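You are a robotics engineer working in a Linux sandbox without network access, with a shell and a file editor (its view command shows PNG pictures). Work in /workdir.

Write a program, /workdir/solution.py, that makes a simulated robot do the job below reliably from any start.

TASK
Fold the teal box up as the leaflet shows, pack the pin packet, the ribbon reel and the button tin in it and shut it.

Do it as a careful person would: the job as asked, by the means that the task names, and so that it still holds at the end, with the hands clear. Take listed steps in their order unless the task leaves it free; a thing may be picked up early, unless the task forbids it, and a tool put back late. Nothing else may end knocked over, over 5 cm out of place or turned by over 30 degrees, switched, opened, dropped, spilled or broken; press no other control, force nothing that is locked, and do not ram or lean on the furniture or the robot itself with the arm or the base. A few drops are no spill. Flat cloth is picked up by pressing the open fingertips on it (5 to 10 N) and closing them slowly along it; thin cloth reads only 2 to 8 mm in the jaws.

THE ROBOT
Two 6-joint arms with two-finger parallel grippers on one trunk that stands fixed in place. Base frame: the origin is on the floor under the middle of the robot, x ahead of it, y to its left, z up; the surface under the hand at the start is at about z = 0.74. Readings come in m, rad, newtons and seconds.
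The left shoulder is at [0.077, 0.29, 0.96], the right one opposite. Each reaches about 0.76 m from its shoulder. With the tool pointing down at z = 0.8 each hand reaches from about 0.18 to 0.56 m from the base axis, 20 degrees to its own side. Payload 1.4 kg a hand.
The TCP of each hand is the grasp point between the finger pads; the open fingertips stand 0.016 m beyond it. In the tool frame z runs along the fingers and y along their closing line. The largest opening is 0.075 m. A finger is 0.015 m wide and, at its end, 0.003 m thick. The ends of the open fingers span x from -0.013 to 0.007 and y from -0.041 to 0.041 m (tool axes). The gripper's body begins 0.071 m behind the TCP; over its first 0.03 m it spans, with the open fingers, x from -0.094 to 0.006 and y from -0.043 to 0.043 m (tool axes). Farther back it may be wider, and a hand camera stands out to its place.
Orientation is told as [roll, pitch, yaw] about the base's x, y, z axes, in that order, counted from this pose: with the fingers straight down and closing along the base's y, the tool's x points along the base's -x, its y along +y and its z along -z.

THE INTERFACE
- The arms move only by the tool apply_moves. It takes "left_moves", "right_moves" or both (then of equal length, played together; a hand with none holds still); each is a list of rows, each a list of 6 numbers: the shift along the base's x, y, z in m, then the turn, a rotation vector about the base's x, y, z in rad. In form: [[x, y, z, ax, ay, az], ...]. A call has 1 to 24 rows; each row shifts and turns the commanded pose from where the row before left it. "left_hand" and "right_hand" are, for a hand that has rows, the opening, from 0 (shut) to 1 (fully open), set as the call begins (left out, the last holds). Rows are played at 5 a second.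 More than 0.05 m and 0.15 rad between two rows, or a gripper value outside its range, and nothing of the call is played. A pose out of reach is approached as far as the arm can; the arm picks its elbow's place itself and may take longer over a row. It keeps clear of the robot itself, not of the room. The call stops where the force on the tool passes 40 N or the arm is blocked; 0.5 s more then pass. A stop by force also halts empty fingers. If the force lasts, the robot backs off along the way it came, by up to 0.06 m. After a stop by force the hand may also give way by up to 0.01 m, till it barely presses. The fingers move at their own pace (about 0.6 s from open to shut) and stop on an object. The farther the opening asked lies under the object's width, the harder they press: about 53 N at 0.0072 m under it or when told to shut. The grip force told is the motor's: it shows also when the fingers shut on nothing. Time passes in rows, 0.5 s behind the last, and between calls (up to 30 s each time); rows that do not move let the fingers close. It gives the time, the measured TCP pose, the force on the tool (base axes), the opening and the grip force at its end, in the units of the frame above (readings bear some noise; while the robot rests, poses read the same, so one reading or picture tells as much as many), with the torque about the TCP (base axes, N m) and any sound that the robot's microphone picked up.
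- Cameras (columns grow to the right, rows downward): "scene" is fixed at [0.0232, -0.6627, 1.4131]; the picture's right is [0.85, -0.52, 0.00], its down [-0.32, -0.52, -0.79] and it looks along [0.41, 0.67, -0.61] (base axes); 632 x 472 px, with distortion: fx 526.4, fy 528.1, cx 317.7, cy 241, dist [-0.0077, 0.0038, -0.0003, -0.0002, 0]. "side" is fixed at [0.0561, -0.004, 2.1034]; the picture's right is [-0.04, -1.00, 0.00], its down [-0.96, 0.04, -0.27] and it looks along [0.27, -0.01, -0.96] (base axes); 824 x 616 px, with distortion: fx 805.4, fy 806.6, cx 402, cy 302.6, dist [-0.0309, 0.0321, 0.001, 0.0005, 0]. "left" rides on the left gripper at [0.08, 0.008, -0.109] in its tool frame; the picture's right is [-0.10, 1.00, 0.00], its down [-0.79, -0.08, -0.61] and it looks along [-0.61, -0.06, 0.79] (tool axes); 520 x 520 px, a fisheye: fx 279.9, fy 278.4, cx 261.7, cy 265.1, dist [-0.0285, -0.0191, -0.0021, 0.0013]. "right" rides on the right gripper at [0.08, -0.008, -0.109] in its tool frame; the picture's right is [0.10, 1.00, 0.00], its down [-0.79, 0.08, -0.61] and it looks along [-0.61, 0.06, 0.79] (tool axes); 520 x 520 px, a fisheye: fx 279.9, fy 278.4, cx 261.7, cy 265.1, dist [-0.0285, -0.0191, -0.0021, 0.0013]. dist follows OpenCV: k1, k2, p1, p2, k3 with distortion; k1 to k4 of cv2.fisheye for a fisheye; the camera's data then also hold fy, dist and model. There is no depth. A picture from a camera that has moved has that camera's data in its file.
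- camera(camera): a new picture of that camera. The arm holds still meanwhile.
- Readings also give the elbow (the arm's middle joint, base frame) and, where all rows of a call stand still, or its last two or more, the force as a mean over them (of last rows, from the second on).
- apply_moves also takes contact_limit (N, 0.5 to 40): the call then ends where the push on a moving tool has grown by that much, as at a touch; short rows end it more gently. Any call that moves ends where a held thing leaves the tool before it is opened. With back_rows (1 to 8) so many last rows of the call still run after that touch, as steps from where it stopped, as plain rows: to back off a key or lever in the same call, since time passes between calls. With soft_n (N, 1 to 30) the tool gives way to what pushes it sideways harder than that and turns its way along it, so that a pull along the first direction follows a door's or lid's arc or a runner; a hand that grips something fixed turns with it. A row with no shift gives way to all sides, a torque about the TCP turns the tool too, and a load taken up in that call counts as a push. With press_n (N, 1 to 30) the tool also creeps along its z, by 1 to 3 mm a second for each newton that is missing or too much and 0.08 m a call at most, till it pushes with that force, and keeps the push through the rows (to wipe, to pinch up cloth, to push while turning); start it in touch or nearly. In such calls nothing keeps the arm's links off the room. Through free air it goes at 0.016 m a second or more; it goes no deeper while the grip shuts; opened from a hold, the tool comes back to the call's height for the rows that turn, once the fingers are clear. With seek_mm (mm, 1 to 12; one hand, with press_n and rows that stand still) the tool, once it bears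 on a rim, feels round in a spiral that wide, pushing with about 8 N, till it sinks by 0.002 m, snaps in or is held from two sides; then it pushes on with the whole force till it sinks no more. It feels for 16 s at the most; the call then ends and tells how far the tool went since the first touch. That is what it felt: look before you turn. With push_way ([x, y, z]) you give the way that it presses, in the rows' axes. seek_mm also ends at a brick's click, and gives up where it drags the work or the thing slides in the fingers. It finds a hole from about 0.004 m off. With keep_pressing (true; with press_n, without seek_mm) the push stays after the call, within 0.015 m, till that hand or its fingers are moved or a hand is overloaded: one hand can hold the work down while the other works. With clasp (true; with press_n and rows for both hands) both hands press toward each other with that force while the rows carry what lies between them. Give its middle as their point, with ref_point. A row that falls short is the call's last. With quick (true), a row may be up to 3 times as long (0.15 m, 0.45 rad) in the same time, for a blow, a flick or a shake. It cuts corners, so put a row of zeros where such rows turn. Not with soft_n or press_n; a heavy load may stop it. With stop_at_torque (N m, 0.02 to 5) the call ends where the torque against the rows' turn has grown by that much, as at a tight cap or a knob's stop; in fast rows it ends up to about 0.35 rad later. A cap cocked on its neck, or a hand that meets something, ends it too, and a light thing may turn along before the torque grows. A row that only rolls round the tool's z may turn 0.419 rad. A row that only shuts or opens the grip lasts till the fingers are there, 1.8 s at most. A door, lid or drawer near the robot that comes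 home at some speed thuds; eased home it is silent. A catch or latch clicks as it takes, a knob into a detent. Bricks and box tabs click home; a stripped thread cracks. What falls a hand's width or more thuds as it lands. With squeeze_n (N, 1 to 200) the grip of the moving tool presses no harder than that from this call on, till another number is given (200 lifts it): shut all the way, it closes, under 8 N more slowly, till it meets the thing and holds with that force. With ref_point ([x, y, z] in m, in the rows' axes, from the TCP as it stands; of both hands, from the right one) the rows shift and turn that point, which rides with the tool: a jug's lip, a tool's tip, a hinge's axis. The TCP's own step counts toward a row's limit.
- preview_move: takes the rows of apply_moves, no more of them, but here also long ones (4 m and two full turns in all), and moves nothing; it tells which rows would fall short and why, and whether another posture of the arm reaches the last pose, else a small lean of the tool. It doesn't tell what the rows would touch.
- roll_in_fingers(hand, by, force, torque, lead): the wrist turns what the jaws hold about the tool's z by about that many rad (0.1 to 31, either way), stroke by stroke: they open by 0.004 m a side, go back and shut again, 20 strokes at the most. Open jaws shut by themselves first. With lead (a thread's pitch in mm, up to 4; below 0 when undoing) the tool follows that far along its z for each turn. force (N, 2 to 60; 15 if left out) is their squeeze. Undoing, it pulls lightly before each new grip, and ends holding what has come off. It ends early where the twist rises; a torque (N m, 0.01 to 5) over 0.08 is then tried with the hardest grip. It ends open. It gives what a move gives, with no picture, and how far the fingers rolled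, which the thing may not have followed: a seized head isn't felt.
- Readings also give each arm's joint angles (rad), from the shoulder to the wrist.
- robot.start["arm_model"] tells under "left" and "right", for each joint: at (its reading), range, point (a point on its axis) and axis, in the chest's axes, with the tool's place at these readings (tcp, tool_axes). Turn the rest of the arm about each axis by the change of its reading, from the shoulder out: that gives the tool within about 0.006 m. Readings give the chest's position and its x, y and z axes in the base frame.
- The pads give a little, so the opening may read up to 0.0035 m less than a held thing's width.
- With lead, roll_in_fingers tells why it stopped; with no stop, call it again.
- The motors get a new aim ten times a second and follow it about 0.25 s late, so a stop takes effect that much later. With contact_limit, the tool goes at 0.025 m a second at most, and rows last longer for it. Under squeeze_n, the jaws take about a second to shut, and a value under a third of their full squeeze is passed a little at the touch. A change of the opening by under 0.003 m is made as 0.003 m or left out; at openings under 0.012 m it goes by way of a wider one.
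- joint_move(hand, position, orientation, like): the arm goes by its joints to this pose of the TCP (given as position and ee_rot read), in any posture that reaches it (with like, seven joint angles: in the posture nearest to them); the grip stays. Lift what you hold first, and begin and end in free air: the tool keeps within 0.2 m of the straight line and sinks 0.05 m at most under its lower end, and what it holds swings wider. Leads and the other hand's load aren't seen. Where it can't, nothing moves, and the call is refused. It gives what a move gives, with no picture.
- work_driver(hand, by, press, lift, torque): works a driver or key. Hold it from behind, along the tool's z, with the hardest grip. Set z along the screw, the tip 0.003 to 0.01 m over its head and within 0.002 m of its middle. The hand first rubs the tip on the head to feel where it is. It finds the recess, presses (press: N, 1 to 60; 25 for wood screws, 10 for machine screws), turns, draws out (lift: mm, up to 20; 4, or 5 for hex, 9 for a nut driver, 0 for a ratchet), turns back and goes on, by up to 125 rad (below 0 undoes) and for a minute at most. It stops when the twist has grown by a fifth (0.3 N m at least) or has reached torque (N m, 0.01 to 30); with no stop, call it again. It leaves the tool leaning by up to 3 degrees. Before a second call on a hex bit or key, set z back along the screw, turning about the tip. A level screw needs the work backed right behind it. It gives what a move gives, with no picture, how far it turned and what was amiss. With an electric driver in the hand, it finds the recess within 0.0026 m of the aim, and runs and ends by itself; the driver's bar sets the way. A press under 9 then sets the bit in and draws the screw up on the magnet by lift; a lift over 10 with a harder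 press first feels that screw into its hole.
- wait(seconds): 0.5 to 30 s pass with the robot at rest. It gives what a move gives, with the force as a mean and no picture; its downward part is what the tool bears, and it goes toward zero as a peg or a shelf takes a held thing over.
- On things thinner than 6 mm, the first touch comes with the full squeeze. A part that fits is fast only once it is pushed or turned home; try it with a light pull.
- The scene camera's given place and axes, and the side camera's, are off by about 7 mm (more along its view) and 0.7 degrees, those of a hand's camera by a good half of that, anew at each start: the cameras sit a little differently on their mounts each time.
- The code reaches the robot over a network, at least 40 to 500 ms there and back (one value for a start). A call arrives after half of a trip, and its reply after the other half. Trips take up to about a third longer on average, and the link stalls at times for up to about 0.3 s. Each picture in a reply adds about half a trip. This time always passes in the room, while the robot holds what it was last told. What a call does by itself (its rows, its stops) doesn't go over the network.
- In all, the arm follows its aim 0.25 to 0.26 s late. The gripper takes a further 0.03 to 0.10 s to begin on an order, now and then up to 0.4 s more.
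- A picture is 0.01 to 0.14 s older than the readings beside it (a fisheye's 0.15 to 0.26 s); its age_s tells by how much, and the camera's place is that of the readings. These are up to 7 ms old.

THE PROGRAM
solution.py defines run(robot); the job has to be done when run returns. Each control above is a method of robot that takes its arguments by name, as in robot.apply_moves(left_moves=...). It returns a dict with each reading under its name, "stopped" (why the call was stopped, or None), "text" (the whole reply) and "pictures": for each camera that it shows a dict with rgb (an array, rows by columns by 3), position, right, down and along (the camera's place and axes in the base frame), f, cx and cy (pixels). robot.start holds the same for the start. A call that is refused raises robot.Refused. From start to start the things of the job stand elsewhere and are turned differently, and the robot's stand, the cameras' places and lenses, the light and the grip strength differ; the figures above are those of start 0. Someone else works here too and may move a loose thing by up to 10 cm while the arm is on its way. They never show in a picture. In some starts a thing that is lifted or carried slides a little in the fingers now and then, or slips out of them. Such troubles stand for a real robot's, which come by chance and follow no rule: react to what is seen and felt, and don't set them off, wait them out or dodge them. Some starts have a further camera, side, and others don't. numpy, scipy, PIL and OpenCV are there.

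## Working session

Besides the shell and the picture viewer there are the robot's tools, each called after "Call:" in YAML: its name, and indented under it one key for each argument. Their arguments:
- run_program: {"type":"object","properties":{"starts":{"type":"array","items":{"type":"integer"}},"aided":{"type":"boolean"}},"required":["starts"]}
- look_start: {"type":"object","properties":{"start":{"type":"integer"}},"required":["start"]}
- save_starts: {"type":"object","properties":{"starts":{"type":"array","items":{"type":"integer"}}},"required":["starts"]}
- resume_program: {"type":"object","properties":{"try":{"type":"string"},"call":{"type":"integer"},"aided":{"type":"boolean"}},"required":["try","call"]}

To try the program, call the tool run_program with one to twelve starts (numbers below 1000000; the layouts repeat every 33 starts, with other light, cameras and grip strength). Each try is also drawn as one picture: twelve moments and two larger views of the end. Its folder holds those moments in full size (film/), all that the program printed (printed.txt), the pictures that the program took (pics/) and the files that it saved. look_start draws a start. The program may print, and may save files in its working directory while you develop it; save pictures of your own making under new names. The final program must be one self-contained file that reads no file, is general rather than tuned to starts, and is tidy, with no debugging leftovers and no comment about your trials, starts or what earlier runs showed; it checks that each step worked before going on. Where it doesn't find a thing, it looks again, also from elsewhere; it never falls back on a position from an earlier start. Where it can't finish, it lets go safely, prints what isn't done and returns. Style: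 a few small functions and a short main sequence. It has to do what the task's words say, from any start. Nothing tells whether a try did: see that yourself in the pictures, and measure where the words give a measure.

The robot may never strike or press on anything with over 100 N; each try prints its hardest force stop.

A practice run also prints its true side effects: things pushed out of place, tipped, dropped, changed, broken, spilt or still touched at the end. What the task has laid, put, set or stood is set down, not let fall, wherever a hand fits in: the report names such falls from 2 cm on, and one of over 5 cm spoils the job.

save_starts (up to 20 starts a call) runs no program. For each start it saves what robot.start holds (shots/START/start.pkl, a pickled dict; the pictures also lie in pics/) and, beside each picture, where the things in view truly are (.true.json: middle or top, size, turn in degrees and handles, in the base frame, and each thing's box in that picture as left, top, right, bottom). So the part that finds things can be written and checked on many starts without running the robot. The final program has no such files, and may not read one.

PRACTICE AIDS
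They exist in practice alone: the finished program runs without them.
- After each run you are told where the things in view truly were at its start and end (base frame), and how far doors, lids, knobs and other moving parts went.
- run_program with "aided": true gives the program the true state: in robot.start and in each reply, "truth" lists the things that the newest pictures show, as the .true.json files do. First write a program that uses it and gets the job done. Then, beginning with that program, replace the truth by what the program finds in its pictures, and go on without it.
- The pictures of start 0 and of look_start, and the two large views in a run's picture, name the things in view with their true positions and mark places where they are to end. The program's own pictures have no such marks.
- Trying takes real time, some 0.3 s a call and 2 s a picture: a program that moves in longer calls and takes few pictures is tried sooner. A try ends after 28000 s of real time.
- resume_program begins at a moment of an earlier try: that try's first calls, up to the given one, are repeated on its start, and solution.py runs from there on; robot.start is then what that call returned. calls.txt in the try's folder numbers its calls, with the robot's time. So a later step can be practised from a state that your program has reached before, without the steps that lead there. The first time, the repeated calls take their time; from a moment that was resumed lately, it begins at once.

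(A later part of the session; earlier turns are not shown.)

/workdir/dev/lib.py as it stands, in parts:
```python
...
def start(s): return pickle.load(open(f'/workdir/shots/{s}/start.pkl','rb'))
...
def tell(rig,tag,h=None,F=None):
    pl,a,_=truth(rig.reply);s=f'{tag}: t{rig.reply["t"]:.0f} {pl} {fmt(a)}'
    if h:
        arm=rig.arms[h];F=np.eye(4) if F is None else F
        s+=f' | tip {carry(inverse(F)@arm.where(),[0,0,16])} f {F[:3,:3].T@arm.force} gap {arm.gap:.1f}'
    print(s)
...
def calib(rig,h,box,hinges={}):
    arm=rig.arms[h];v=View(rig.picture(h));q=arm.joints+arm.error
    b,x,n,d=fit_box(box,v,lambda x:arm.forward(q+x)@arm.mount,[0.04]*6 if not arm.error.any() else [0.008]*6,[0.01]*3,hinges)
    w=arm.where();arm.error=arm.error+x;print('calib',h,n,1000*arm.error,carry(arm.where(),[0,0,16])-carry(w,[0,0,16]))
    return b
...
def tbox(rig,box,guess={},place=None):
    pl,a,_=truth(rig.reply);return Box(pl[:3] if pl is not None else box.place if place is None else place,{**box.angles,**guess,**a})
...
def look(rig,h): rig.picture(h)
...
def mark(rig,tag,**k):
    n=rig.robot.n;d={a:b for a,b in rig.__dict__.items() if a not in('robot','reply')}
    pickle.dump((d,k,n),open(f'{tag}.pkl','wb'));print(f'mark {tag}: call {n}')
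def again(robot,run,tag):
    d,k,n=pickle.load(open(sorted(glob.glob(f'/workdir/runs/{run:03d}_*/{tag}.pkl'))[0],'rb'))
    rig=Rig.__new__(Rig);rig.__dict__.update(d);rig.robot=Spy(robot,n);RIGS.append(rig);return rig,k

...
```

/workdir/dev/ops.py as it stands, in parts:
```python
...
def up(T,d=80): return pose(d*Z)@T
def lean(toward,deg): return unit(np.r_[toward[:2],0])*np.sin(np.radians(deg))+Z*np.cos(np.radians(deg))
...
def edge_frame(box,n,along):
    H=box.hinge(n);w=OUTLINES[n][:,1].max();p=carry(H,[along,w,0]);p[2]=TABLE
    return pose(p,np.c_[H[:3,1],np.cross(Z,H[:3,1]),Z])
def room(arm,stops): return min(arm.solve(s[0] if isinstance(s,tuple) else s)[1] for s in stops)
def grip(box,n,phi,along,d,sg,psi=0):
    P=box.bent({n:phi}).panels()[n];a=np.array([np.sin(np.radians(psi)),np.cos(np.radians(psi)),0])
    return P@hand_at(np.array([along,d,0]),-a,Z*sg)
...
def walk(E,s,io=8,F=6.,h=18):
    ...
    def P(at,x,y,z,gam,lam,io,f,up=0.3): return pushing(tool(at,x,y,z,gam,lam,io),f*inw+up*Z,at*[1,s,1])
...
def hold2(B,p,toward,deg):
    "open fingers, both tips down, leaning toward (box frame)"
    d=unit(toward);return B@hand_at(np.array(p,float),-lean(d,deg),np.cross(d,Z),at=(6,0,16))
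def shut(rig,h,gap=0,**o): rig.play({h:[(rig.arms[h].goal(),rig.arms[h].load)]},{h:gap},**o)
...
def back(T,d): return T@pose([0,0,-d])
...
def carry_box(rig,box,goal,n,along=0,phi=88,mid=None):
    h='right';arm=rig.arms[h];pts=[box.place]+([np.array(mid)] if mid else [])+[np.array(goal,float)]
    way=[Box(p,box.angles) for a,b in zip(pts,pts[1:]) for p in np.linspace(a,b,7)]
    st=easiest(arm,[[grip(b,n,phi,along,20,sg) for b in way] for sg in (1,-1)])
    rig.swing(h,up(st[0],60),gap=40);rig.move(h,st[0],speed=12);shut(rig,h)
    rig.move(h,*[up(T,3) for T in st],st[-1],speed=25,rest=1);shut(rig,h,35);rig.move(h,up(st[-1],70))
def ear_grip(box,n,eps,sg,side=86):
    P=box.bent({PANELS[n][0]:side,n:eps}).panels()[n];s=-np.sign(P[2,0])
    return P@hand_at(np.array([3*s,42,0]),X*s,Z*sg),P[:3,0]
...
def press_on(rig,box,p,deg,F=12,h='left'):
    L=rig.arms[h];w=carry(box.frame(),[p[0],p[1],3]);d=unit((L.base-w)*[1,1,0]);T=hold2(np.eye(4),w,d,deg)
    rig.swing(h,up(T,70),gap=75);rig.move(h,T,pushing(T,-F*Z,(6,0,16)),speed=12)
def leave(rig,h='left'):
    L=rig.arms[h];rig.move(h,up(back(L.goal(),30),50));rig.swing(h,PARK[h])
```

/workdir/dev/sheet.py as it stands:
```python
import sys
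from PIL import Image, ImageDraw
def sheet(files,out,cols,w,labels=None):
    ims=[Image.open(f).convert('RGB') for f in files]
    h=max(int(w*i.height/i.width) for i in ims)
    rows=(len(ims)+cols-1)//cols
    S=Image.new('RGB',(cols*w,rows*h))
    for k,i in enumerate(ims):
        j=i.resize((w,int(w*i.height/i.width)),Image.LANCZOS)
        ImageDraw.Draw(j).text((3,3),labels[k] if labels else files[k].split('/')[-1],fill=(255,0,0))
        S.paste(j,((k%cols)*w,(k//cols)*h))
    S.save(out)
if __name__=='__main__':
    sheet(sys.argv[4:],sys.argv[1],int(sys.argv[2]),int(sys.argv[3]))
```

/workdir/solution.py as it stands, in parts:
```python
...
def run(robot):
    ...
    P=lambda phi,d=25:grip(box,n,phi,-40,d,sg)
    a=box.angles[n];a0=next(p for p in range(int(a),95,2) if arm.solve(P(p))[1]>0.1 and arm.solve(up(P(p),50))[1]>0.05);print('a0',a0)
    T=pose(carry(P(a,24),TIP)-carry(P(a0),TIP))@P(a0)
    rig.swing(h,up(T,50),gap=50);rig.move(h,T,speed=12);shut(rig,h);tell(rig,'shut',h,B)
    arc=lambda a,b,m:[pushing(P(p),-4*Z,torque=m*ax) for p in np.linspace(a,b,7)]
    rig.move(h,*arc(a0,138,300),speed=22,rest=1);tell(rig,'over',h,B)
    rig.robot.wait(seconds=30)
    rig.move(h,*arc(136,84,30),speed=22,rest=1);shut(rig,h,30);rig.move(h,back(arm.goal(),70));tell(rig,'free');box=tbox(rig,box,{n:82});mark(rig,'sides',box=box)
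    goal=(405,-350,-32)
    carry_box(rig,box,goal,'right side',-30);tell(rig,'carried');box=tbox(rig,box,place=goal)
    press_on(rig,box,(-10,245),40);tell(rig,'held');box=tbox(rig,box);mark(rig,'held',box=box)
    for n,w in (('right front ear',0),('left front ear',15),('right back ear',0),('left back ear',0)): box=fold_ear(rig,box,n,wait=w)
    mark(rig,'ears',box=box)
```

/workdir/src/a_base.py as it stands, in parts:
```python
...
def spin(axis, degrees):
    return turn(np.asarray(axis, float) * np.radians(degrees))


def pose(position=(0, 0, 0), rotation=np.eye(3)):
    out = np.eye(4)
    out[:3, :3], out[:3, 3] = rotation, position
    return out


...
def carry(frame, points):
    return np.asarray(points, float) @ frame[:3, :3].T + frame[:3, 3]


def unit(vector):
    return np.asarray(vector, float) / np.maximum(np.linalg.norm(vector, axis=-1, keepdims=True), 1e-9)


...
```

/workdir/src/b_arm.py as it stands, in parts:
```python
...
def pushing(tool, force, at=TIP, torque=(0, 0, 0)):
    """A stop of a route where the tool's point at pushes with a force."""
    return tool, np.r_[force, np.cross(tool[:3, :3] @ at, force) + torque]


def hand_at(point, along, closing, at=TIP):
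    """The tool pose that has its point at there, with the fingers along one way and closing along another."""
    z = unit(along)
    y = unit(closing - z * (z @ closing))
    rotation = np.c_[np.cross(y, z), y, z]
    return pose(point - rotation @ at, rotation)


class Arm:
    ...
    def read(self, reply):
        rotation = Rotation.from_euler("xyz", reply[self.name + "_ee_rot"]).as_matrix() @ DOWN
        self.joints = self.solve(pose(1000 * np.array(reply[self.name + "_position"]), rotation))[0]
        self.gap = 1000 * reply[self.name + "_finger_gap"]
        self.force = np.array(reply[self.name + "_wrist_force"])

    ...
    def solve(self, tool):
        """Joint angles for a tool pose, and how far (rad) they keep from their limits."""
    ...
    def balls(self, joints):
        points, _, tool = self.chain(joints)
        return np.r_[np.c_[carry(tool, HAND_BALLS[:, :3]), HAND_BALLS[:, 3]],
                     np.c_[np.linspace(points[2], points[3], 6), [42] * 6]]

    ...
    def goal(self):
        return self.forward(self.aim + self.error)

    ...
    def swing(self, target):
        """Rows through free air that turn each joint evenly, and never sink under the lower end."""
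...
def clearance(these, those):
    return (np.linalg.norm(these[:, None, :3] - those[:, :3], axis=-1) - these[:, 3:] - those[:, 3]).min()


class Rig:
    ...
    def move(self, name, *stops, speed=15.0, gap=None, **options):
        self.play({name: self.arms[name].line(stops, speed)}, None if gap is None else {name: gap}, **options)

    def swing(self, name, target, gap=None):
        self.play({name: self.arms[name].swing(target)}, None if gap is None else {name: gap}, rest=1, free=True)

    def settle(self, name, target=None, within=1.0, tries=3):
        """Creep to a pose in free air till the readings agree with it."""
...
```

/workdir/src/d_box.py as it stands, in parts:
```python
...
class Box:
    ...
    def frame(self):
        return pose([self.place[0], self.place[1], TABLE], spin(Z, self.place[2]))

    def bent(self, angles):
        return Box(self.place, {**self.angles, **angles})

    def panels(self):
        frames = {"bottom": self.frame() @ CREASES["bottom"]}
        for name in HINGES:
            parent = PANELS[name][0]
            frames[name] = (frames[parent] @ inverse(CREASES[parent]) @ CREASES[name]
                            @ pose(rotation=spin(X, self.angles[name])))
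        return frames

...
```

```bash
cd /workdir; sed -i 's/goal=(405,-350,-32)/goal=(372,-340,-30)/; s/press_on(rig,box,(-10,245),40)/press_on(rig,box,(-15,272),44)/' solution.py; python3 dev/dry.py 2>&1 | grep -av '^ *File\|\^\^' | tail -10
```

```text
carried: t120 room 0.44 arms 223 table 87
held: t126 room 0.40 arms 101 table 20
right front ear to 150 gap 2.7: t141 room 0.50 arms 133 table 84
 free: t147 room 0.56 arms 145 table 84
left front ear to 150 gap 2.7: t165 room 0.39 arms 124 table 84
 free: t186 room 0.68 arms 124 table 87
right back ear to 60 gap 2.7: t197 room 0.09 arms 23 table 84
 free: t203 room 0.09 arms 23 table 87
left back ear to 150 gap 2.7: t218 room 0.52 arms -19 table 84
 free: t224 room 0.54 arms 50 table 87
```

```bash
cd /workdir; cat > dev/t1.py <<'E'
import sys;sys.path.insert(0,'/workdir/dev')
from ops import *
st=start(0);R=Arm('right',st);L=Arm('left',st)
for pl in ((372,-340,-30),(372,-340,-15),(372,-340,-5)):
  box=Box(pl);w=carry(box.frame(),[-15,272,3]);d=unit((L.base-w)*[1,1,0]);LB=L.balls(L.solve(hold2(np.eye(4),w,d,44))[0]);print(pl)
  for n in HINGES:
    if 'ear' in n:
      for sg in (1,-1):
        qs=[R.solve(ear_grip(box,n,e,sg)[0]) for e in range(0,151,30)]
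        if max(q[1] for q in qs[:3])>0: print(' ',n,sg,[f'{q[1]:.1f}/{clearance(R.balls(q[0]),LB):.0f}' for q in qs])
E
python3 dev/t1.py
```

```text
(372, -340, -30)
  left front ear 1 ['0.4/225', '0.6/235', '0.7/252', '0.8/218', '0.8/169', '0.7/143']
  left front ear -1 ['0.4/229', '0.2/216', '-0.3/217', '-0.8/220', '-0.8/202', '-0.3/153']
  left back ear -1 ['1.0/1', '1.0/5', '1.0/24', '1.0/72', '0.9/108', '0.5/100']
  right front ear 1 ['0.6/241', '0.8/233', '0.8/239', '0.8/236', '0.8/198', '0.8/163']
  right front ear -1 ['0.6/247', '0.0/259', '-0.6/258', '-0.9/219', '-0.3/172', '0.3/165']
  right back ear 1 ['0.5/46', '0.6/39', '0.1/34', '-0.5/72', '-1.0/115', '-0.4/142']
  right back ear -1 ['0.0/81', '0.5/39', '0.6/57', '0.6/106', '0.6/112', '0.6/106']
(372, -340, -15)
  left front ear 1 ['0.6/231', '0.7/239', '0.8/256', '0.8/226', '0.8/177', '0.7/149']
  left front ear -1 ['0.4/236', '-0.2/222', '-0.7/222', '-0.9/227', '-0.4/211', '0.1/160']
  left back ear 1 ['0.0/21', '-0.5/20', '-1.0/75', '-0.6/81', '-0.1/81', '0.5/77']
  left back ear -1 ['0.8/6', '0.9/6', '1.0/35', '0.9/80', '0.8/116', '0.7/102']
  right front ear 1 ['0.4/251', '0.7/243', '0.7/250', '0.7/246', '0.7/206', '0.7/173']
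  right front ear -1 ['0.7/257', '0.2/270', '-0.3/267', '-1.0/227', '-0.5/181', '0.1/176']
  right back ear 1 ['0.6/58', '0.4/49', '-0.1/45', '-0.7/81', '-0.8/126', '-0.1/155']
  right back ear -1 ['0.2/91', '0.7/50', '0.7/66', '0.7/118', '0.7/123', '0.7/118']
(372, -340, -5)
  left front ear 1 ['0.7/237', '0.9/245', '0.9/262', '0.9/234', '0.8/185', '0.7/156']
  left front ear -1 ['0.1/243', '-0.4/229', '-0.9/228', '-0.7/234', '-0.2/219', '0.3/168']
  left back ear 1 ['0.2/23', '-0.3/28', '-0.8/84', '-0.8/88', '-0.3/86', '0.2/83']
  left back ear -1 ['0.7/13', '0.8/12', '0.9/43', '0.9/88', '0.8/124', '0.7/106']
  right front ear 1 ['0.3/260', '0.7/252', '0.7/259', '0.7/255', '0.7/214', '0.7/181']
  right front ear -1 ['0.6/266', '0.4/280', '-0.2/275', '-0.8/234', '-0.7/190', '-0.1/185']
  right back ear 1 ['0.6/66', '0.3/58', '-0.3/54', '-0.9/89', '-0.6/134', '0.0/164']
  right back ear -1 ['0.3/91', '0.7/59', '0.7/74', '0.7/128', '0.7/132', '0.7/127']
```

```bash
cd /workdir; sed -i 's/goal=(372,-340,-30)/goal=(372,-350,-16)/; s/press_on(rig,box,(-15,272),44)/press_on(rig,box,(-10,278),46)/' solution.py; python3 dev/dry.py 2>&1 | grep -av '^ *File\|\^\^' | tail -10
```

```text
carried: t120 room 0.44 arms 223 table 87
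held: t126 room 0.42 arms 118 table 15
right front ear to 150 gap 2.7: t141 room 0.41 arms 156 table 84
 free: t147 room 0.51 arms 168 table 84
left front ear to 150 gap 2.7: t164 room 0.55 arms 142 table 84
 free: t186 room 0.66 arms 142 table 87
right back ear to 150 gap 2.7: t202 room 0.23 arms 46 table 84
 free: t208 room 0.48 arms 107 table 84
left back ear to 150 gap 2.7: t225 room 0.52 arms -1 table 84
 free: t232 room 0.66 arms 71 table 87
```

Call:
resume_program:
  try: "025_start26"
  call: 21
  aided: true

```text
start 26: the program ran to its end; ended at 275 s after 61 calls; force stops 0; side effects: notions lid is still touched; picture: runs/028_start26/film.png
truly, at the start (base frame, m): teal box middle [0.429, -0.182, 0.741], turned -87.0 degrees; pin packet middle [0.438, 0.128, 0.756], turned -87.0 degrees; teal box inside top [0.431, -0.182, 0.743], turned -87.0 degrees; ribbon reel middle [0.363, 0.122, 0.756], turned 90.0 degrees; button tin middle [0.287, 0.131, 0.756], turned -98.0 degrees; teal box left front ear middle [0.323, -0.085, 0.741], turned to -0.0 degrees (shut 90.0, open 0.0); goods tray middle [0.363, 0.127, 0.745], turned -90.0 degrees; teal box wall top middle [0.306, -0.189, 0.741], turned to -0.0 degrees (shut 90.0, open 0.0); teal box front wall middle [0.331, -0.188, 0.741], turned to -0.0 degrees (shut 90.0, open 0.0); teal box inner wall middle [0.282, -0.191, 0.741], turned to 0.0 degrees (shut 90.0, open 0.0); teal box left side middle [0.423, -0.079, 0.741], turned to 0.0 degrees (shut 90.0, open 0.0); teal box right front ear middle [0.335, -0.291, 0.741], turned to -0.0 degrees (shut 90.0, open 0.0); teal box right side middle [0.435, -0.285, 0.741], turned to 0.0 degrees (shut 90.0, open 0.0); teal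 box left back ear middle [0.521, -0.074, 0.741], turned to 0.0 degrees (shut 90.0, open 0.0); teal box back wall middle [0.527, -0.177, 0.741], turned to -0.0 degrees (shut 90.0, open 0.0); teal box right back ear middle [0.533, -0.28, 0.741], turned to 0.0 degrees (shut 90.0, open 0.0)
truly, at the end (base frame, m): teal box middle [0.363, -0.347, 0.742], turned -16.0 degrees; pin packet middle [0.438, 0.128, 0.756], turned -87.0 degrees; teal box inside top [0.363, -0.346, 0.743], turned -16.0 degrees; ribbon reel middle [0.363, 0.122, 0.756], turned 90.0 degrees; button tin middle [0.287, 0.131, 0.756], turned -98.0 degrees; teal box lid flap middle [0.44, -0.079, 0.742], turned to 1.5 degrees (shut 90.0, open 0.0); teal box left back ear middle [0.327, -0.256, 0.766], turned to 79.7 degrees (shut 90.0, open 0.0); teal box lid middle [0.416, -0.164, 0.741], turned to -0.0 degrees (shut 90.0, open 0.0); teal box back wall middle [0.39, -0.253, 0.742], turned to -0.0 degrees (shut 90.0, open 0.0); teal box left side middle [0.282, -0.324, 0.763], turned to 83.1 degrees (shut 90.0, open 0.0); teal box left lid wing middle [0.327, -0.135, 0.742], turned to 1.2 degrees (shut 90.0, open 0.0); teal box right back ear middle [0.442, -0.29, 0.766], turned to 80.6 degrees (shut 90.0, open 0.0); teal box right lid wing middle [0.506, -0.187, 0.742], turned to 0.1 degrees (shut 90.0, open 0.0); teal box left front ear middle [0.288, -0.403, 0.766], turned to 88.6 degrees (shut 90.0, open 0.0); teal box right side middle [0.444, -0.371, 0.763], turned to 82.3 degrees (shut 90.0, open 0.0); teal box right front ear middle [0.397, -0.44, 0.766], turned to 76.9 degrees (shut 90.0, open 0.0)
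truly, parts that move: teal box left front ear turns from 90 (shut) to 0 (open) degrees: -0 at the start, -6.4 to 152.6 on the way, 88.6 at the end; teal box wall top turns from 90 (shut) to 0 (open) degrees: -0 at the start, -0 to 0.2 on the way, 0.2 at the end; teal box front wall turns from 90 (shut) to 0 (open) degrees: -0 at the start, -0 to 1.2 on the way, 0.7 at the end; teal box inner wall turns from 90 (shut) to 0 (open) degrees: 0 at the start, 0 to 0 on the way, -0 at the end; teal box left side turns from 90 (shut) to 0 (open) degrees: 0 at the start, 0 to 139 on the way, 83.1 at the end; teal box right front ear turns from 90 (shut) to 0 (open) degrees: -0 at the start, -4.4 to 143.2 on the way, 76.9 at the end; teal box right side turns from 90 (shut) to 0 (open) degrees: 0 at the start, 0 to 137.6 on the way, 82.3 at the end; teal box left back ear turns from 90 (shut) to 0 (open) degrees: 0 at the start, -6.7 to 149.7 on the way, 79.7 at the end
L: t47 [ 429. -182.  -87.  746.    4.] LS3 RS29 | tip [-100.8   -5.5    2. ] f [-4.8 -1.6 22.7] gap 74.7
top: t51 [ 425. -127.  -89.  831.   71.] B22 LS54 LW6 RS26 | tip [-30.8 -36.1 185. ] f [ 6.4 -0.5  5. ] gap 2.6
flat: t63 [ 425. -180.  -86.  744.    1.] B6 LS27 RS47 | tip [ 91.5 -38.4  20.5] f [-0.7 -2.4  2.1] gap 2.6
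over: t67 [ 425. -176.  -85.  741.    0.] B4 LS27 RS137 RF-2 RB-5 | tip [ 66.4 -35.6  17. ] f [ 1.2 -1.5  4.4] gap 2.5
free: t105 [ 424. -180.  -86.  741.    0.] B3 LS26 RS82
mark right: call 33
a0 60
shut: t111 [ 425. -182.  -85.  741.    0.] B3 LS54 RS82 | tip [-92.6 -42.5  29.7] f [-1.5  0.6  8.9] gap 2.3
over: t114 [ 427. -178.  -86.  741.    0.] B2 LS138 LF-3 LB-4 RS82 | tip [-60.2 -41.7  23.5] f [ 3.1 -2.4  7.3] gap 2.0
free: t152 [ 429. -174.  -85.  741.    0.] B3 LS83 RS82
mark sides: call 41
carried: t164 [ 370. -345.  -15.  741.    0.] B3 LS83 RS82
held: t171 [ 370. -345.  -15.  745.    3.] B3 LS83 RS82
mark held: call 49
right front ear to 150 gap 2.1: t185 [ 361. -345.  -17.  746.    0.] Lid2 Fl2 LS83 RS82 RF143
 free: t191 [ 362. -345.  -16.  744.    2.] Fl2 LS83 RS82 RF77
left front ear to 150 gap 2.1: t208 [ 363. -347.  -16.  747.    2.] Fl2 LS83 LF152 RF77
 free: t230 [ 363. -347.  -16.  742.    0.] Fl2 LS82 LF89 RS82 RF77
right back ear to 150 gap 2.1: t246 [ 363. -347.  -16.  742.    0.] Fl2 LS82 RS88 RF77 RB151
 free: t252 [ 363. -347.  -16.  742.    0.] Fl2 LS82 LF89 RS82 RF77 RB81
left back ear to 150 gap 2.1: t269 [ 363. -347.  -16.  742.    1.] B-2 Lid2 LS86 LF89 LB150 RS82 RB81
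 free: t275 [ 363. -347.  -16.  742.    0.] LS83 LF89 LB80 RS82 RF77 RB81
mark ears: call 82
```

```bash
cd /workdir; cat >> dev/ops.py <<'E'
def scoop2(rig,box,n,mid=0,phi=35,d=25,cal=True):
    h='right';arm=rig.arms[h]
    def opt(s): return walk(edge_frame(box,n,mid+37*s),s)
    s=max((1,-1),key=lambda s:room(arm,sum([v for k,v in opt(s).items() if k!='hover'],[])));w=opt(s)
    rig.swing(h,w['hover'](70),gap=75);rig.move(h,w['hover'](12),free=True,speed=12);rig.settle(h)
    if cal: calib(rig,h,box)
    rig.settle(h,w['hover'](5))
    for k,v in ((('down','push'),7),(('lift','over'),6),(('roll','yaw','under'),14)):
        rig.move(h,*sum([w[j] for j in k],[]),speed=v);tell(rig,' '+k[-1])
    T=pose(8*Z)@grip(box,n,phi,mid+37*s,d,s);rig.move(h,T,gap=12,speed=12);shut(rig,h);tell(rig,f'scooped s{s}',h,box.frame())
    return s
def slim_hold(rig,box,p,deg,F=12,h='left',flip=1):
    L=rig.arms[h];w=carry(box.frame(),[p[0],p[1],3]);d=unit((L.base-w)*[1,1,0]);T=hand_at(w,-lean(d,deg),d*flip)
    rig.swing(h,up(T,80),gap=0);rig.move(h,T,pushing(T,-F*Z),speed=12)
E
cat > solution.py <<'E'
import sys;sys.path.insert(0,'/workdir/dev')
from ops import *
def run(robot):
    rig,k=again(robot,28,'ears')
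    box=k['box'];h='right';arm=rig.arms[h];L=rig.arms['left']
    leave(rig);goal=(385,-330,-35)
    carry_box(rig,box,goal,'right side',0);box=tbox(rig,box,place=goal);B=box.frame()
    press_on(rig,box,(-10,270),44);tell(rig,'held');mark(rig,'held',box=box)
    s=scoop2(rig,box,'inner');ax=-B[:3,0]
    def G(f,t,F=4,m=200): return pushing(grip(box.bent({'front':f,'rim':t/2}),'inner',t/2,37*s,23,s),-F*Z,torque=m*ax)
    def seg(*w):
        w=np.array(w,float);return [G(*p) for a,b in zip(w,w[1:]) for p in np.linspace(a,b,5)[1:]]
    mark(rig,'pinch',box=box,s=s)
    rig.move(h,*seg((5,30),(0,118)),speed=22,rest=1);tell(rig,'hook',h,B)
    rig.move(h,*seg((0,118),(45,70),(90,35)),speed=22,rest=1);tell(rig,'front',h,B)
    rig.move(h,*seg((90,35,4,200),(48,48,1,0)),speed=22,rest=1);shut(rig,h,30);rig.move(h,back(arm.goal(),60));tell(rig,'free',h,B)
    box=tbox(rig,box,{'front':45,'rim':25,'inner':25});mark(rig,'hook',box=box)
    look(rig,'scene')
E
python3 dev/dry.py 2>&1 | grep -av '^ *File\|\^\^' | tail -10
```

```text
[83] 
held: t25 room 0.30 arms 93 table 20
 push: t40 room 0.50 arms 126 table 70
 over: t45 room 0.51 arms 235 table 71
 under: t52 room 0.15 arms 239 table 38
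scooped s1: t55 room 0.65 arms 340 table 23
hook: t59 room 0.76 arms 177 table 34
front: t61 room 0.43 arms 122 table 75
free: t67 room 0.56 arms 153 table 109
```

Call:
resume_program:
  try: "028_start26"
  call: 82
  aided: true

```text
start 26: the program ran to its end; ended at 347 s after 32 calls; force stops 0; side effects: notions lid is still touched; picture: runs/029_start26/film.png
truly, at the start (base frame, m): teal box middle [0.429, -0.182, 0.741], turned -87.0 degrees; pin packet middle [0.438, 0.128, 0.756], turned -87.0 degrees; teal box inside top [0.431, -0.182, 0.743], turned -87.0 degrees; ribbon reel middle [0.363, 0.122, 0.756], turned 90.0 degrees; button tin middle [0.287, 0.131, 0.756], turned -98.0 degrees; teal box left front ear middle [0.323, -0.085, 0.741], turned to -0.0 degrees (shut 90.0, open 0.0); goods tray middle [0.363, 0.127, 0.745], turned -90.0 degrees; teal box wall top middle [0.306, -0.189, 0.741], turned to -0.0 degrees (shut 90.0, open 0.0); teal box front wall middle [0.331, -0.188, 0.741], turned to -0.0 degrees (shut 90.0, open 0.0); teal box inner wall middle [0.282, -0.191, 0.741], turned to 0.0 degrees (shut 90.0, open 0.0); teal box left side middle [0.423, -0.079, 0.741], turned to 0.0 degrees (shut 90.0, open 0.0); teal box right front ear middle [0.335, -0.291, 0.741], turned to -0.0 degrees (shut 90.0, open 0.0); teal box right side middle [0.435, -0.285, 0.741], turned to 0.0 degrees (shut 90.0, open 0.0); teal box left back ear middle [0.521, -0.074, 0.741], turned to 0.0 degrees (shut 90.0, open 0.0); teal box back wall middle [0.527, -0.177, 0.741], turned to -0.0 degrees (shut 90.0, open 0.0); teal box right back ear middle [0.533, -0.28, 0.741], turned to 0.0 degrees (shut 90.0, open 0.0)
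truly, at the end (base frame, m): teal box middle [0.386, -0.324, 0.742], turned -34.0 degrees; pin packet middle [0.438, 0.128, 0.756], turned -87.0 degrees; teal box inside top [0.387, -0.322, 0.743], turned -34.0 degrees; ribbon reel middle [0.363, 0.122, 0.756], turned 90.0 degrees; button tin middle [0.287, 0.131, 0.756], turned -98.0 degrees; teal box lid flap middle [0.541, -0.091, 0.742], turned to 1.3 degrees (shut 90.0, open 0.0); teal box lid middle [0.492, -0.164, 0.741], turned to 0.0 degrees (shut 90.0, open 0.0); teal box inner wall middle [0.318, -0.425, 0.786], turned to 55.8 degrees (shut 90.0, open 0.0); teal box left lid wing middle [0.416, -0.11, 0.742], turned to 1.1 degrees (shut 90.0, open 0.0); teal box left front ear middle [0.297, -0.353, 0.766], turned to 88.6 degrees (shut 90.0, open 0.0); teal box wall top middle [0.321, -0.421, 0.763], turned to 1.4 degrees (shut 90.0, open 0.0); teal box front wall middle [0.333, -0.403, 0.752], turned to 27.9 degrees (shut 90.0, open 0.0); teal box right lid wing middle [0.571, -0.214, 0.741], turned to 0.1 degrees (shut 90.0, open 0.0); teal box right front ear middle [0.392, -0.423, 0.768], turned to 77.0 degrees (shut 90.0, open 0.0); teal box left side middle [0.316, -0.277, 0.763], turned to 82.9 degrees (shut 90.0, open 0.0); teal box back wall middle [0.441, -0.242, 0.741], turned to -0.0 degrees (shut 90.0, open 0.0)
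truly, parts that move: teal box left front ear turns from 90 (shut) to 0 (open) degrees: -0 at the start, -6.4 to 152.6 on the way, 88.6 at the end; teal box wall top turns from 90 (shut) to 0 (open) degrees: -0 at the start, -0 to 13 on the way, 1.4 at the end; teal box front wall turns from 90 (shut) to 0 (open) degrees: -0 at the start, -0.1 to 58.3 on the way, 27.9 at the end; teal box inner wall turns from 90 (shut) to 0 (open) degrees: 0 at the start, 0 to 108.7 on the way, 55.8 at the end; teal box left side turns from 90 (shut) to 0 (open) degrees: 0 at the start, 0 to 139 on the way, 82.9 at the end; teal box right front ear turns from 90 (shut) to 0 (open) degrees: -0 at the start, -4.4 to 143.2 on the way, 77 at the end; teal box right side turns from 90 (shut) to 0 (open) degrees: 0 at the start, 0 to 137.6 on the way, 78.9 at the end; teal box left back ear turns from 90 (shut) to 0 (open) degrees: 0 at the start, -6.7 to 149.7 on the way, 79.4 at the end
held: t299 [ 387. -323.  -33.  742.    0.] LF89 RS82 RF77 RB80
mark held: call 92
calib right 52 [-16.8 -14.8   5.3 -28.1  -9.2   4.5] [ 2.1 -5.6  2.1]
 push: t321 [ 387. -323.  -34.  742.    0.] LF89 LB79 RF77
 over: t325 [ 389. -323.  -33.  745.    3.] F3 Rim2 In2 B3 LF89 LB79 RF77
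 under: t332 [ 388. -322.  -33.  746.    3.] F2 B2 LS83 LF89 RF77
scooped s1: t335 [ 387. -324.  -33.  742.    0.] F8 Rim13 In14 LS83 LF89 RF77 | tip [ -35.5 -144.2   27.5] f [-1.   0.6  1.2] gap 2.2
mark pinch: call 108
hook: t339 [ 386. -323.  -34.  742.    0.] Rim8 In109 LS83 LF89 RS82 RF77 | tip [ -33.8 -114.1   29.1] f [ 0.4 -0.7  5. ] gap 2.2
front: t342 [ 386. -323.  -34.  743.    1.] F58 Rim5 In65 LS83 LF89 RS79 RF81 | tip [-33.3 -82.5  73. ] f [ 2.7 -4.   1.1] gap 2.2
free: t347 [ 386. -324.  -34.  742.    0.] F28 In56 LS83 LF89 RF77 | tip [-34.6 -98.6 122.2] f [-0.9 -0.3  0.4] gap 30.2
mark hook: call 113
```

```bash
cd /workdir; python3 - <<'E'
s=open('/workdir/dev/ops.py').read()
s=s.replace("def scoop2(rig,box,n,mid=0,phi=35,d=25,cal=True):","def scoop2(rig,box,n,T,mid=0,cal=True):").replace("T=pose(8*Z)@grip(box,n,phi,mid+37*s,d,s);rig.move(h,T,gap=12,speed=12)","rig.move(h,T(s),gap=12,speed=12)")
s+='''
def sweeper(B,y,z,lam,gap,sg,f=(0,0)):
    "tip of the inner finger at y,z of the box; lam leans the wrist to the front"
    r=spin(X,lam);at=np.array([0,(gap/2+1.3)*sg,16.]);T=B@hand_at(np.array([0,y,z]),r@-Z,r@Y*sg,at=at)
    return pushing(T,B[:3,:3]@np.r_[0,f],at)
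def polar(c,r,th): return np.array(c)+r*np.array([-np.cos(np.radians(th)),np.sin(np.radians(th))]),np.array([np.sin(np.radians(th)),np.cos(np.radians(th))])
'''
open('/workdir/dev/ops.py','w').write(s)
E
cat > solution.py <<'E'
import sys;sys.path.insert(0,'/workdir/dev')
from ops import *
def run(robot):
    rig,k=again(robot,29,'held')
    box=k['box'];h='right';arm=rig.arms[h];L=rig.arms['left'];B=box.frame()
    def G(f,t,Fa,Fn,s):
        b=box.bent({'front':f,'rim':t/2});P=b.panels()['front']
        return pushing(grip(b,'inner',t/2,37*s,23,s),-Fa*P[:3,1]+Fn*P[:3,2])
    s=scoop2(rig,box,'inner',lambda s:G(27,6,0,0,s)[0])
    def seg(*w):
        w=np.array(w,float);return [G(*p,s) for a,b in zip(w,w[1:]) for p in np.linspace(a,b,5)[1:]]
    rig.move(h,*seg((27,6,2,1),(40,0,5,3)),speed=15,rest=1);tell(rig,'f40',h,B)
    rig.move(h,*seg((40,0,5,3),(92,0,4,3)),speed=22,rest=1);tell(rig,'front',h,B)
    rig.move(h,*seg((92,0,4,3),(50,0,1,0)),speed=22,rest=1);shut(rig,h,30);rig.move(h,back(arm.goal(),50));tell(rig,'free',h,B)
    box=tbox(rig,box,{'front':46});B=box.frame();mark(rig,'front',box=box)
    rig.move('left',up(L.goal(),60));slim_hold(rig,box,(0,52),42,flip=-1);tell(rig,'held','left',B)
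    gap=34;a=box.angles['front'];c0=(-76.6,1.35);c1=(-76.6,44.5)
    def S(c,r,th,lam,F,sg): p,nv=polar(c,r,th);return sweeper(B,*(p-2.7*nv),lam,gap,sg,F*nv)
    def path(sg): return [[S(c0,75,a-25,0,0,sg)]+[S(c0,75,t,0,2,sg) for t in np.linspace(a,90,4)],
        [S(c1,32,t,(t-90)/90*22,5.5,sg) for t in (90,105,120,135)],[S(c1,32,t,(t-90)/90*22,5.5,sg) for t in (150,165,180)],
        [sweeper(B,-46,36,18,gap,sg,(-1,-7))],[sweeper(B,-46,18,5,gap,sg,(-2,-4))]]
    sg=max((1,-1),key=lambda s:room(arm,sum(path(s),[])));w=path(sg)
    rig.swing(h,up(w[0][0][0],70),gap=gap);mark(rig,'sweep',box=box,sg=sg)
    for i,st in enumerate(w): rig.move(h,*st,speed=10,rest=1);tell(rig,f'sweep{i}',h,B)
    look(rig,h);mark(rig,'down',box=box,sg=sg)
    T=B@hand_at(np.array([0,-73.2,16]),-Z,Y*sg)
    rig.move(h,pushing(T,-4*Z),gap=0,speed=6,rest=4);tell(rig,'shut',h,B)
    shut(rig,h,40);rig.move(h,up(T,70));tell(rig,'free',h,B);look(rig,h);mark(rig,'rolled',box=tbox(rig,box))
E
python3 dev/dry.py 2>&1 | grep -av '^ *File\|\^\^' | tail -12
```

```text
scooped s1: t29 room 0.57 arms 344 table 29
f40: t31 room 0.60 arms 331 table 35
front: t34 room 0.76 arms 194 table 69
free: t40 room 0.56 arms 209 table 78
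held: t52 room 0.31 arms 137 table 20
sweep0: t59 room 0.57 arms 61 table 93
sweep1: t62 room 0.75 arms 57 table 124
sweep2: t63 room 0.89 arms 50 table 86
sweep3: t65 room 0.99 arms 45 table 81
sweep4: t67 room 0.99 arms 16 table 80
shut: t69 room 0.96 arms 14 table 81
free: t73 room 0.71 arms 14 table 83
```

Call:
resume_program:
  try: "029_start26"
  call: 92
  aided: true

```text
start 26: the program crashed; ended at 358 s after 25 calls; force stops 0; side effects: notions left side is still touched; notions left back ear is still touched; picture: runs/030_start26/film.png
truly, at the start (base frame, m): teal box middle [0.429, -0.182, 0.741], turned -87.0 degrees; pin packet middle [0.438, 0.128, 0.756], turned -87.0 degrees; teal box inside top [0.431, -0.182, 0.743], turned -87.0 degrees; ribbon reel middle [0.363, 0.122, 0.756], turned 90.0 degrees; button tin middle [0.287, 0.131, 0.756], turned -98.0 degrees; teal box left front ear middle [0.323, -0.085, 0.741], turned to -0.0 degrees (shut 90.0, open 0.0); goods tray middle [0.363, 0.127, 0.745], turned -90.0 degrees; teal box wall top middle [0.306, -0.189, 0.741], turned to -0.0 degrees (shut 90.0, open 0.0); teal box front wall middle [0.331, -0.188, 0.741], turned to -0.0 degrees (shut 90.0, open 0.0); teal box inner wall middle [0.282, -0.191, 0.741], turned to 0.0 degrees (shut 90.0, open 0.0); teal box left side middle [0.423, -0.079, 0.741], turned to 0.0 degrees (shut 90.0, open 0.0); teal box right front ear middle [0.335, -0.291, 0.741], turned to -0.0 degrees (shut 90.0, open 0.0); teal box right side middle [0.435, -0.285, 0.741], turned to 0.0 degrees (shut 90.0, open 0.0); teal box left back ear middle [0.521, -0.074, 0.741], turned to 0.0 degrees (shut 90.0, open 0.0); teal box back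 wall middle [0.527, -0.177, 0.741], turned to -0.0 degrees (shut 90.0, open 0.0); teal box right back ear middle [0.533, -0.28, 0.741], turned to 0.0 degrees (shut 90.0, open 0.0)
truly, at the end (base frame, m): teal box middle [0.386, -0.321, 0.741], turned -32.0 degrees; pin packet middle [0.438, 0.128, 0.756], turned -87.0 degrees; teal box inside top [0.387, -0.32, 0.743], turned -32.0 degrees; ribbon reel middle [0.363, 0.122, 0.756], turned 90.0 degrees; button tin middle [0.287, 0.131, 0.756], turned -98.0 degrees; teal box back wall middle [0.438, -0.238, 0.742], turned to 0.0 degrees (shut 90.0, open 0.0); teal box left back ear middle [0.376, -0.223, 0.765], turned to 79.5 degrees (shut 90.0, open 0.0); teal box right back ear middle [0.48, -0.289, 0.767], turned to 80.3 degrees (shut 90.0, open 0.0); teal box inner wall middle [0.319, -0.428, 0.792], turned to 1.4 degrees (shut 90.0, open 0.0); teal box left side middle [0.314, -0.277, 0.763], turned to 83.5 degrees (shut 90.0, open 0.0); teal box wall top middle [0.328, -0.414, 0.774], turned to 1.3 degrees (shut 90.0, open 0.0); teal box right side middle [0.459, -0.367, 0.763], turned to 77.8 degrees (shut 90.0, open 0.0); teal box front wall middle [0.337, -0.399, 0.757], turned to 44.9 degrees (shut 90.0, open 0.0); teal box left front ear middle [0.299, -0.353, 0.766], turned to 91.3 degrees (shut 90.0, open 0.0); teal box lid middle [0.487, -0.159, 0.742], turned to -0.0 degrees (shut 90.0, open 0.0); teal box right front ear middle [0.395, -0.42, 0.768], turned to 77.0 degrees (shut 90.0, open 0.0)
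truly, parts that move: teal box left front ear turns from 90 (shut) to 0 (open) degrees: -0 at the start, -0 to 95.9 on the way, 91.3 at the end; teal box wall top turns from 90 (shut) to 0 (open) degrees: -0 at the start, -0 to 9.7 on the way, 1.3 at the end; teal box front wall turns from 90 (shut) to 0 (open) degrees: -0 at the start, -0 to 91.1 on the way, 44.9 at the end; teal box inner wall turns from 90 (shut) to 0 (open) degrees: 0 at the start, -1.3 to 9.9 on the way, 1.4 at the end; teal box left side turns from 90 (shut) to 0 (open) degrees: 0 at the start, 0 to 83.5 on the way, 83.5 at the end; teal box right front ear turns from 90 (shut) to 0 (open) degrees: -0 at the start, -0 to 93 on the way, 77 at the end; teal box right side turns from 90 (shut) to 0 (open) degrees: 0 at the start, 0 to 89.1 on the way, 77.8 at the end; teal box left back ear turns from 90 (shut) to 0 (open) degrees: 0 at the start, 0 to 79.7 on the way, 79.5 at the end
calib right 56 [-15.9 -15.8   6.6 -26.9  -8.9   4.4] [ 1.7 -5.   2.2]
 push: t321 [ 387. -323.  -33.  742.    0.] LS83 LF89 LB79 RF77
 over: t325 [ 389. -323.  -33.  746.    3.] F3 Rim2 B3 LS83 LF89 LB79 RF77
[105] right hand out of reach, approached as far as the arm can: row 24 (row 24: the arm would meet the robot's body; short by 0.003 m and 0.052 rad)
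 under: t332 [ 388. -322.  -33.  747.    4.] F2 Rim2 B2 LS83 LF89 RS82 RF77
scooped s1: t335 [ 388. -323.  -33.  749.    5.] F7 Rim9 In10 B4 LS83 LF89 LB79 RF77 | tip [ -31.9 -137.8   39.8] f [0.  1.4 0.5] gap 2.2
f40: t337 [ 387. -322.  -34.  749.    6.] F14 Rim10 In9 B6 LS83 LF89 LB79 RF77 | tip [ -32.8 -131.1   50.6] f [-0.3 -7.4  0.7] gap 2.2
front: t340 [ 386. -322.  -34.  742.    0.] F91 LS83 LF96 LB79 RS78 RF93 | tip [-31.9 -71.9  73. ] f [-0.3 -4.1  2.3] gap 2.2
free: t346 [ 388. -324.  -33.  742.    0.] F45 LS83 LF91 LB79 RF77 | tip [ -29.8 -154.8   96.3] f [-0.1  0.2 -0.6] gap 30.2
mark front: call 113
[117] stops so far: 1
[117] stopped in row 11 (left hand): the arm was blocked (hand on something outside); the commanded pose is now the measured one
Traceback (most recent call last):
  File "solution.py", line 16, in run
    rig.move('left',up(L.goal(),60));slim_hold(rig,box,(0,52),42,flip=-1);tell(rig,'held','left',B)
                                     ~~~~~~~~~^^^^^^^^^^^^^^^^^^^^^^^^^^^
  File "/workdir/dev/ops.py", line 91, in slim_hold
    rig.swing(h,up(T,80),gap=0);rig.move(h,T,pushing(T,-F*Z),speed=12)
                                ~~~~~~~~^^^^^^^^^^^^^^^^^^^^^^^^^^^^^^
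  File "lib", line 237, in move
  File "lib", line 231, in play
lib.Trouble: a move was stopped: stopped in row 11 (left hand): the arm was blocked (hand on something outside); the commanded pose is now the measured one
```

```bash
cd /workdir; python3 dev/sheet.py view/a.png 2 640 runs/030_start26/film/0[5-9]* runs/030_start26/film/11* 2>&1 | tail -1; ls runs/030_start26/film; python3 dev/sheet.py view/a.png 2 640 $(ls runs/030_start26/film/* | tail -2)
```

```text
00_273s.png
01_290s.png
02_290s.png
03_305s.png
04_305s.png
05_321s.png
06_321s.png
07_340s.png
08_340s.png
09_358s.png
10_358s.png
11_358s.png
```

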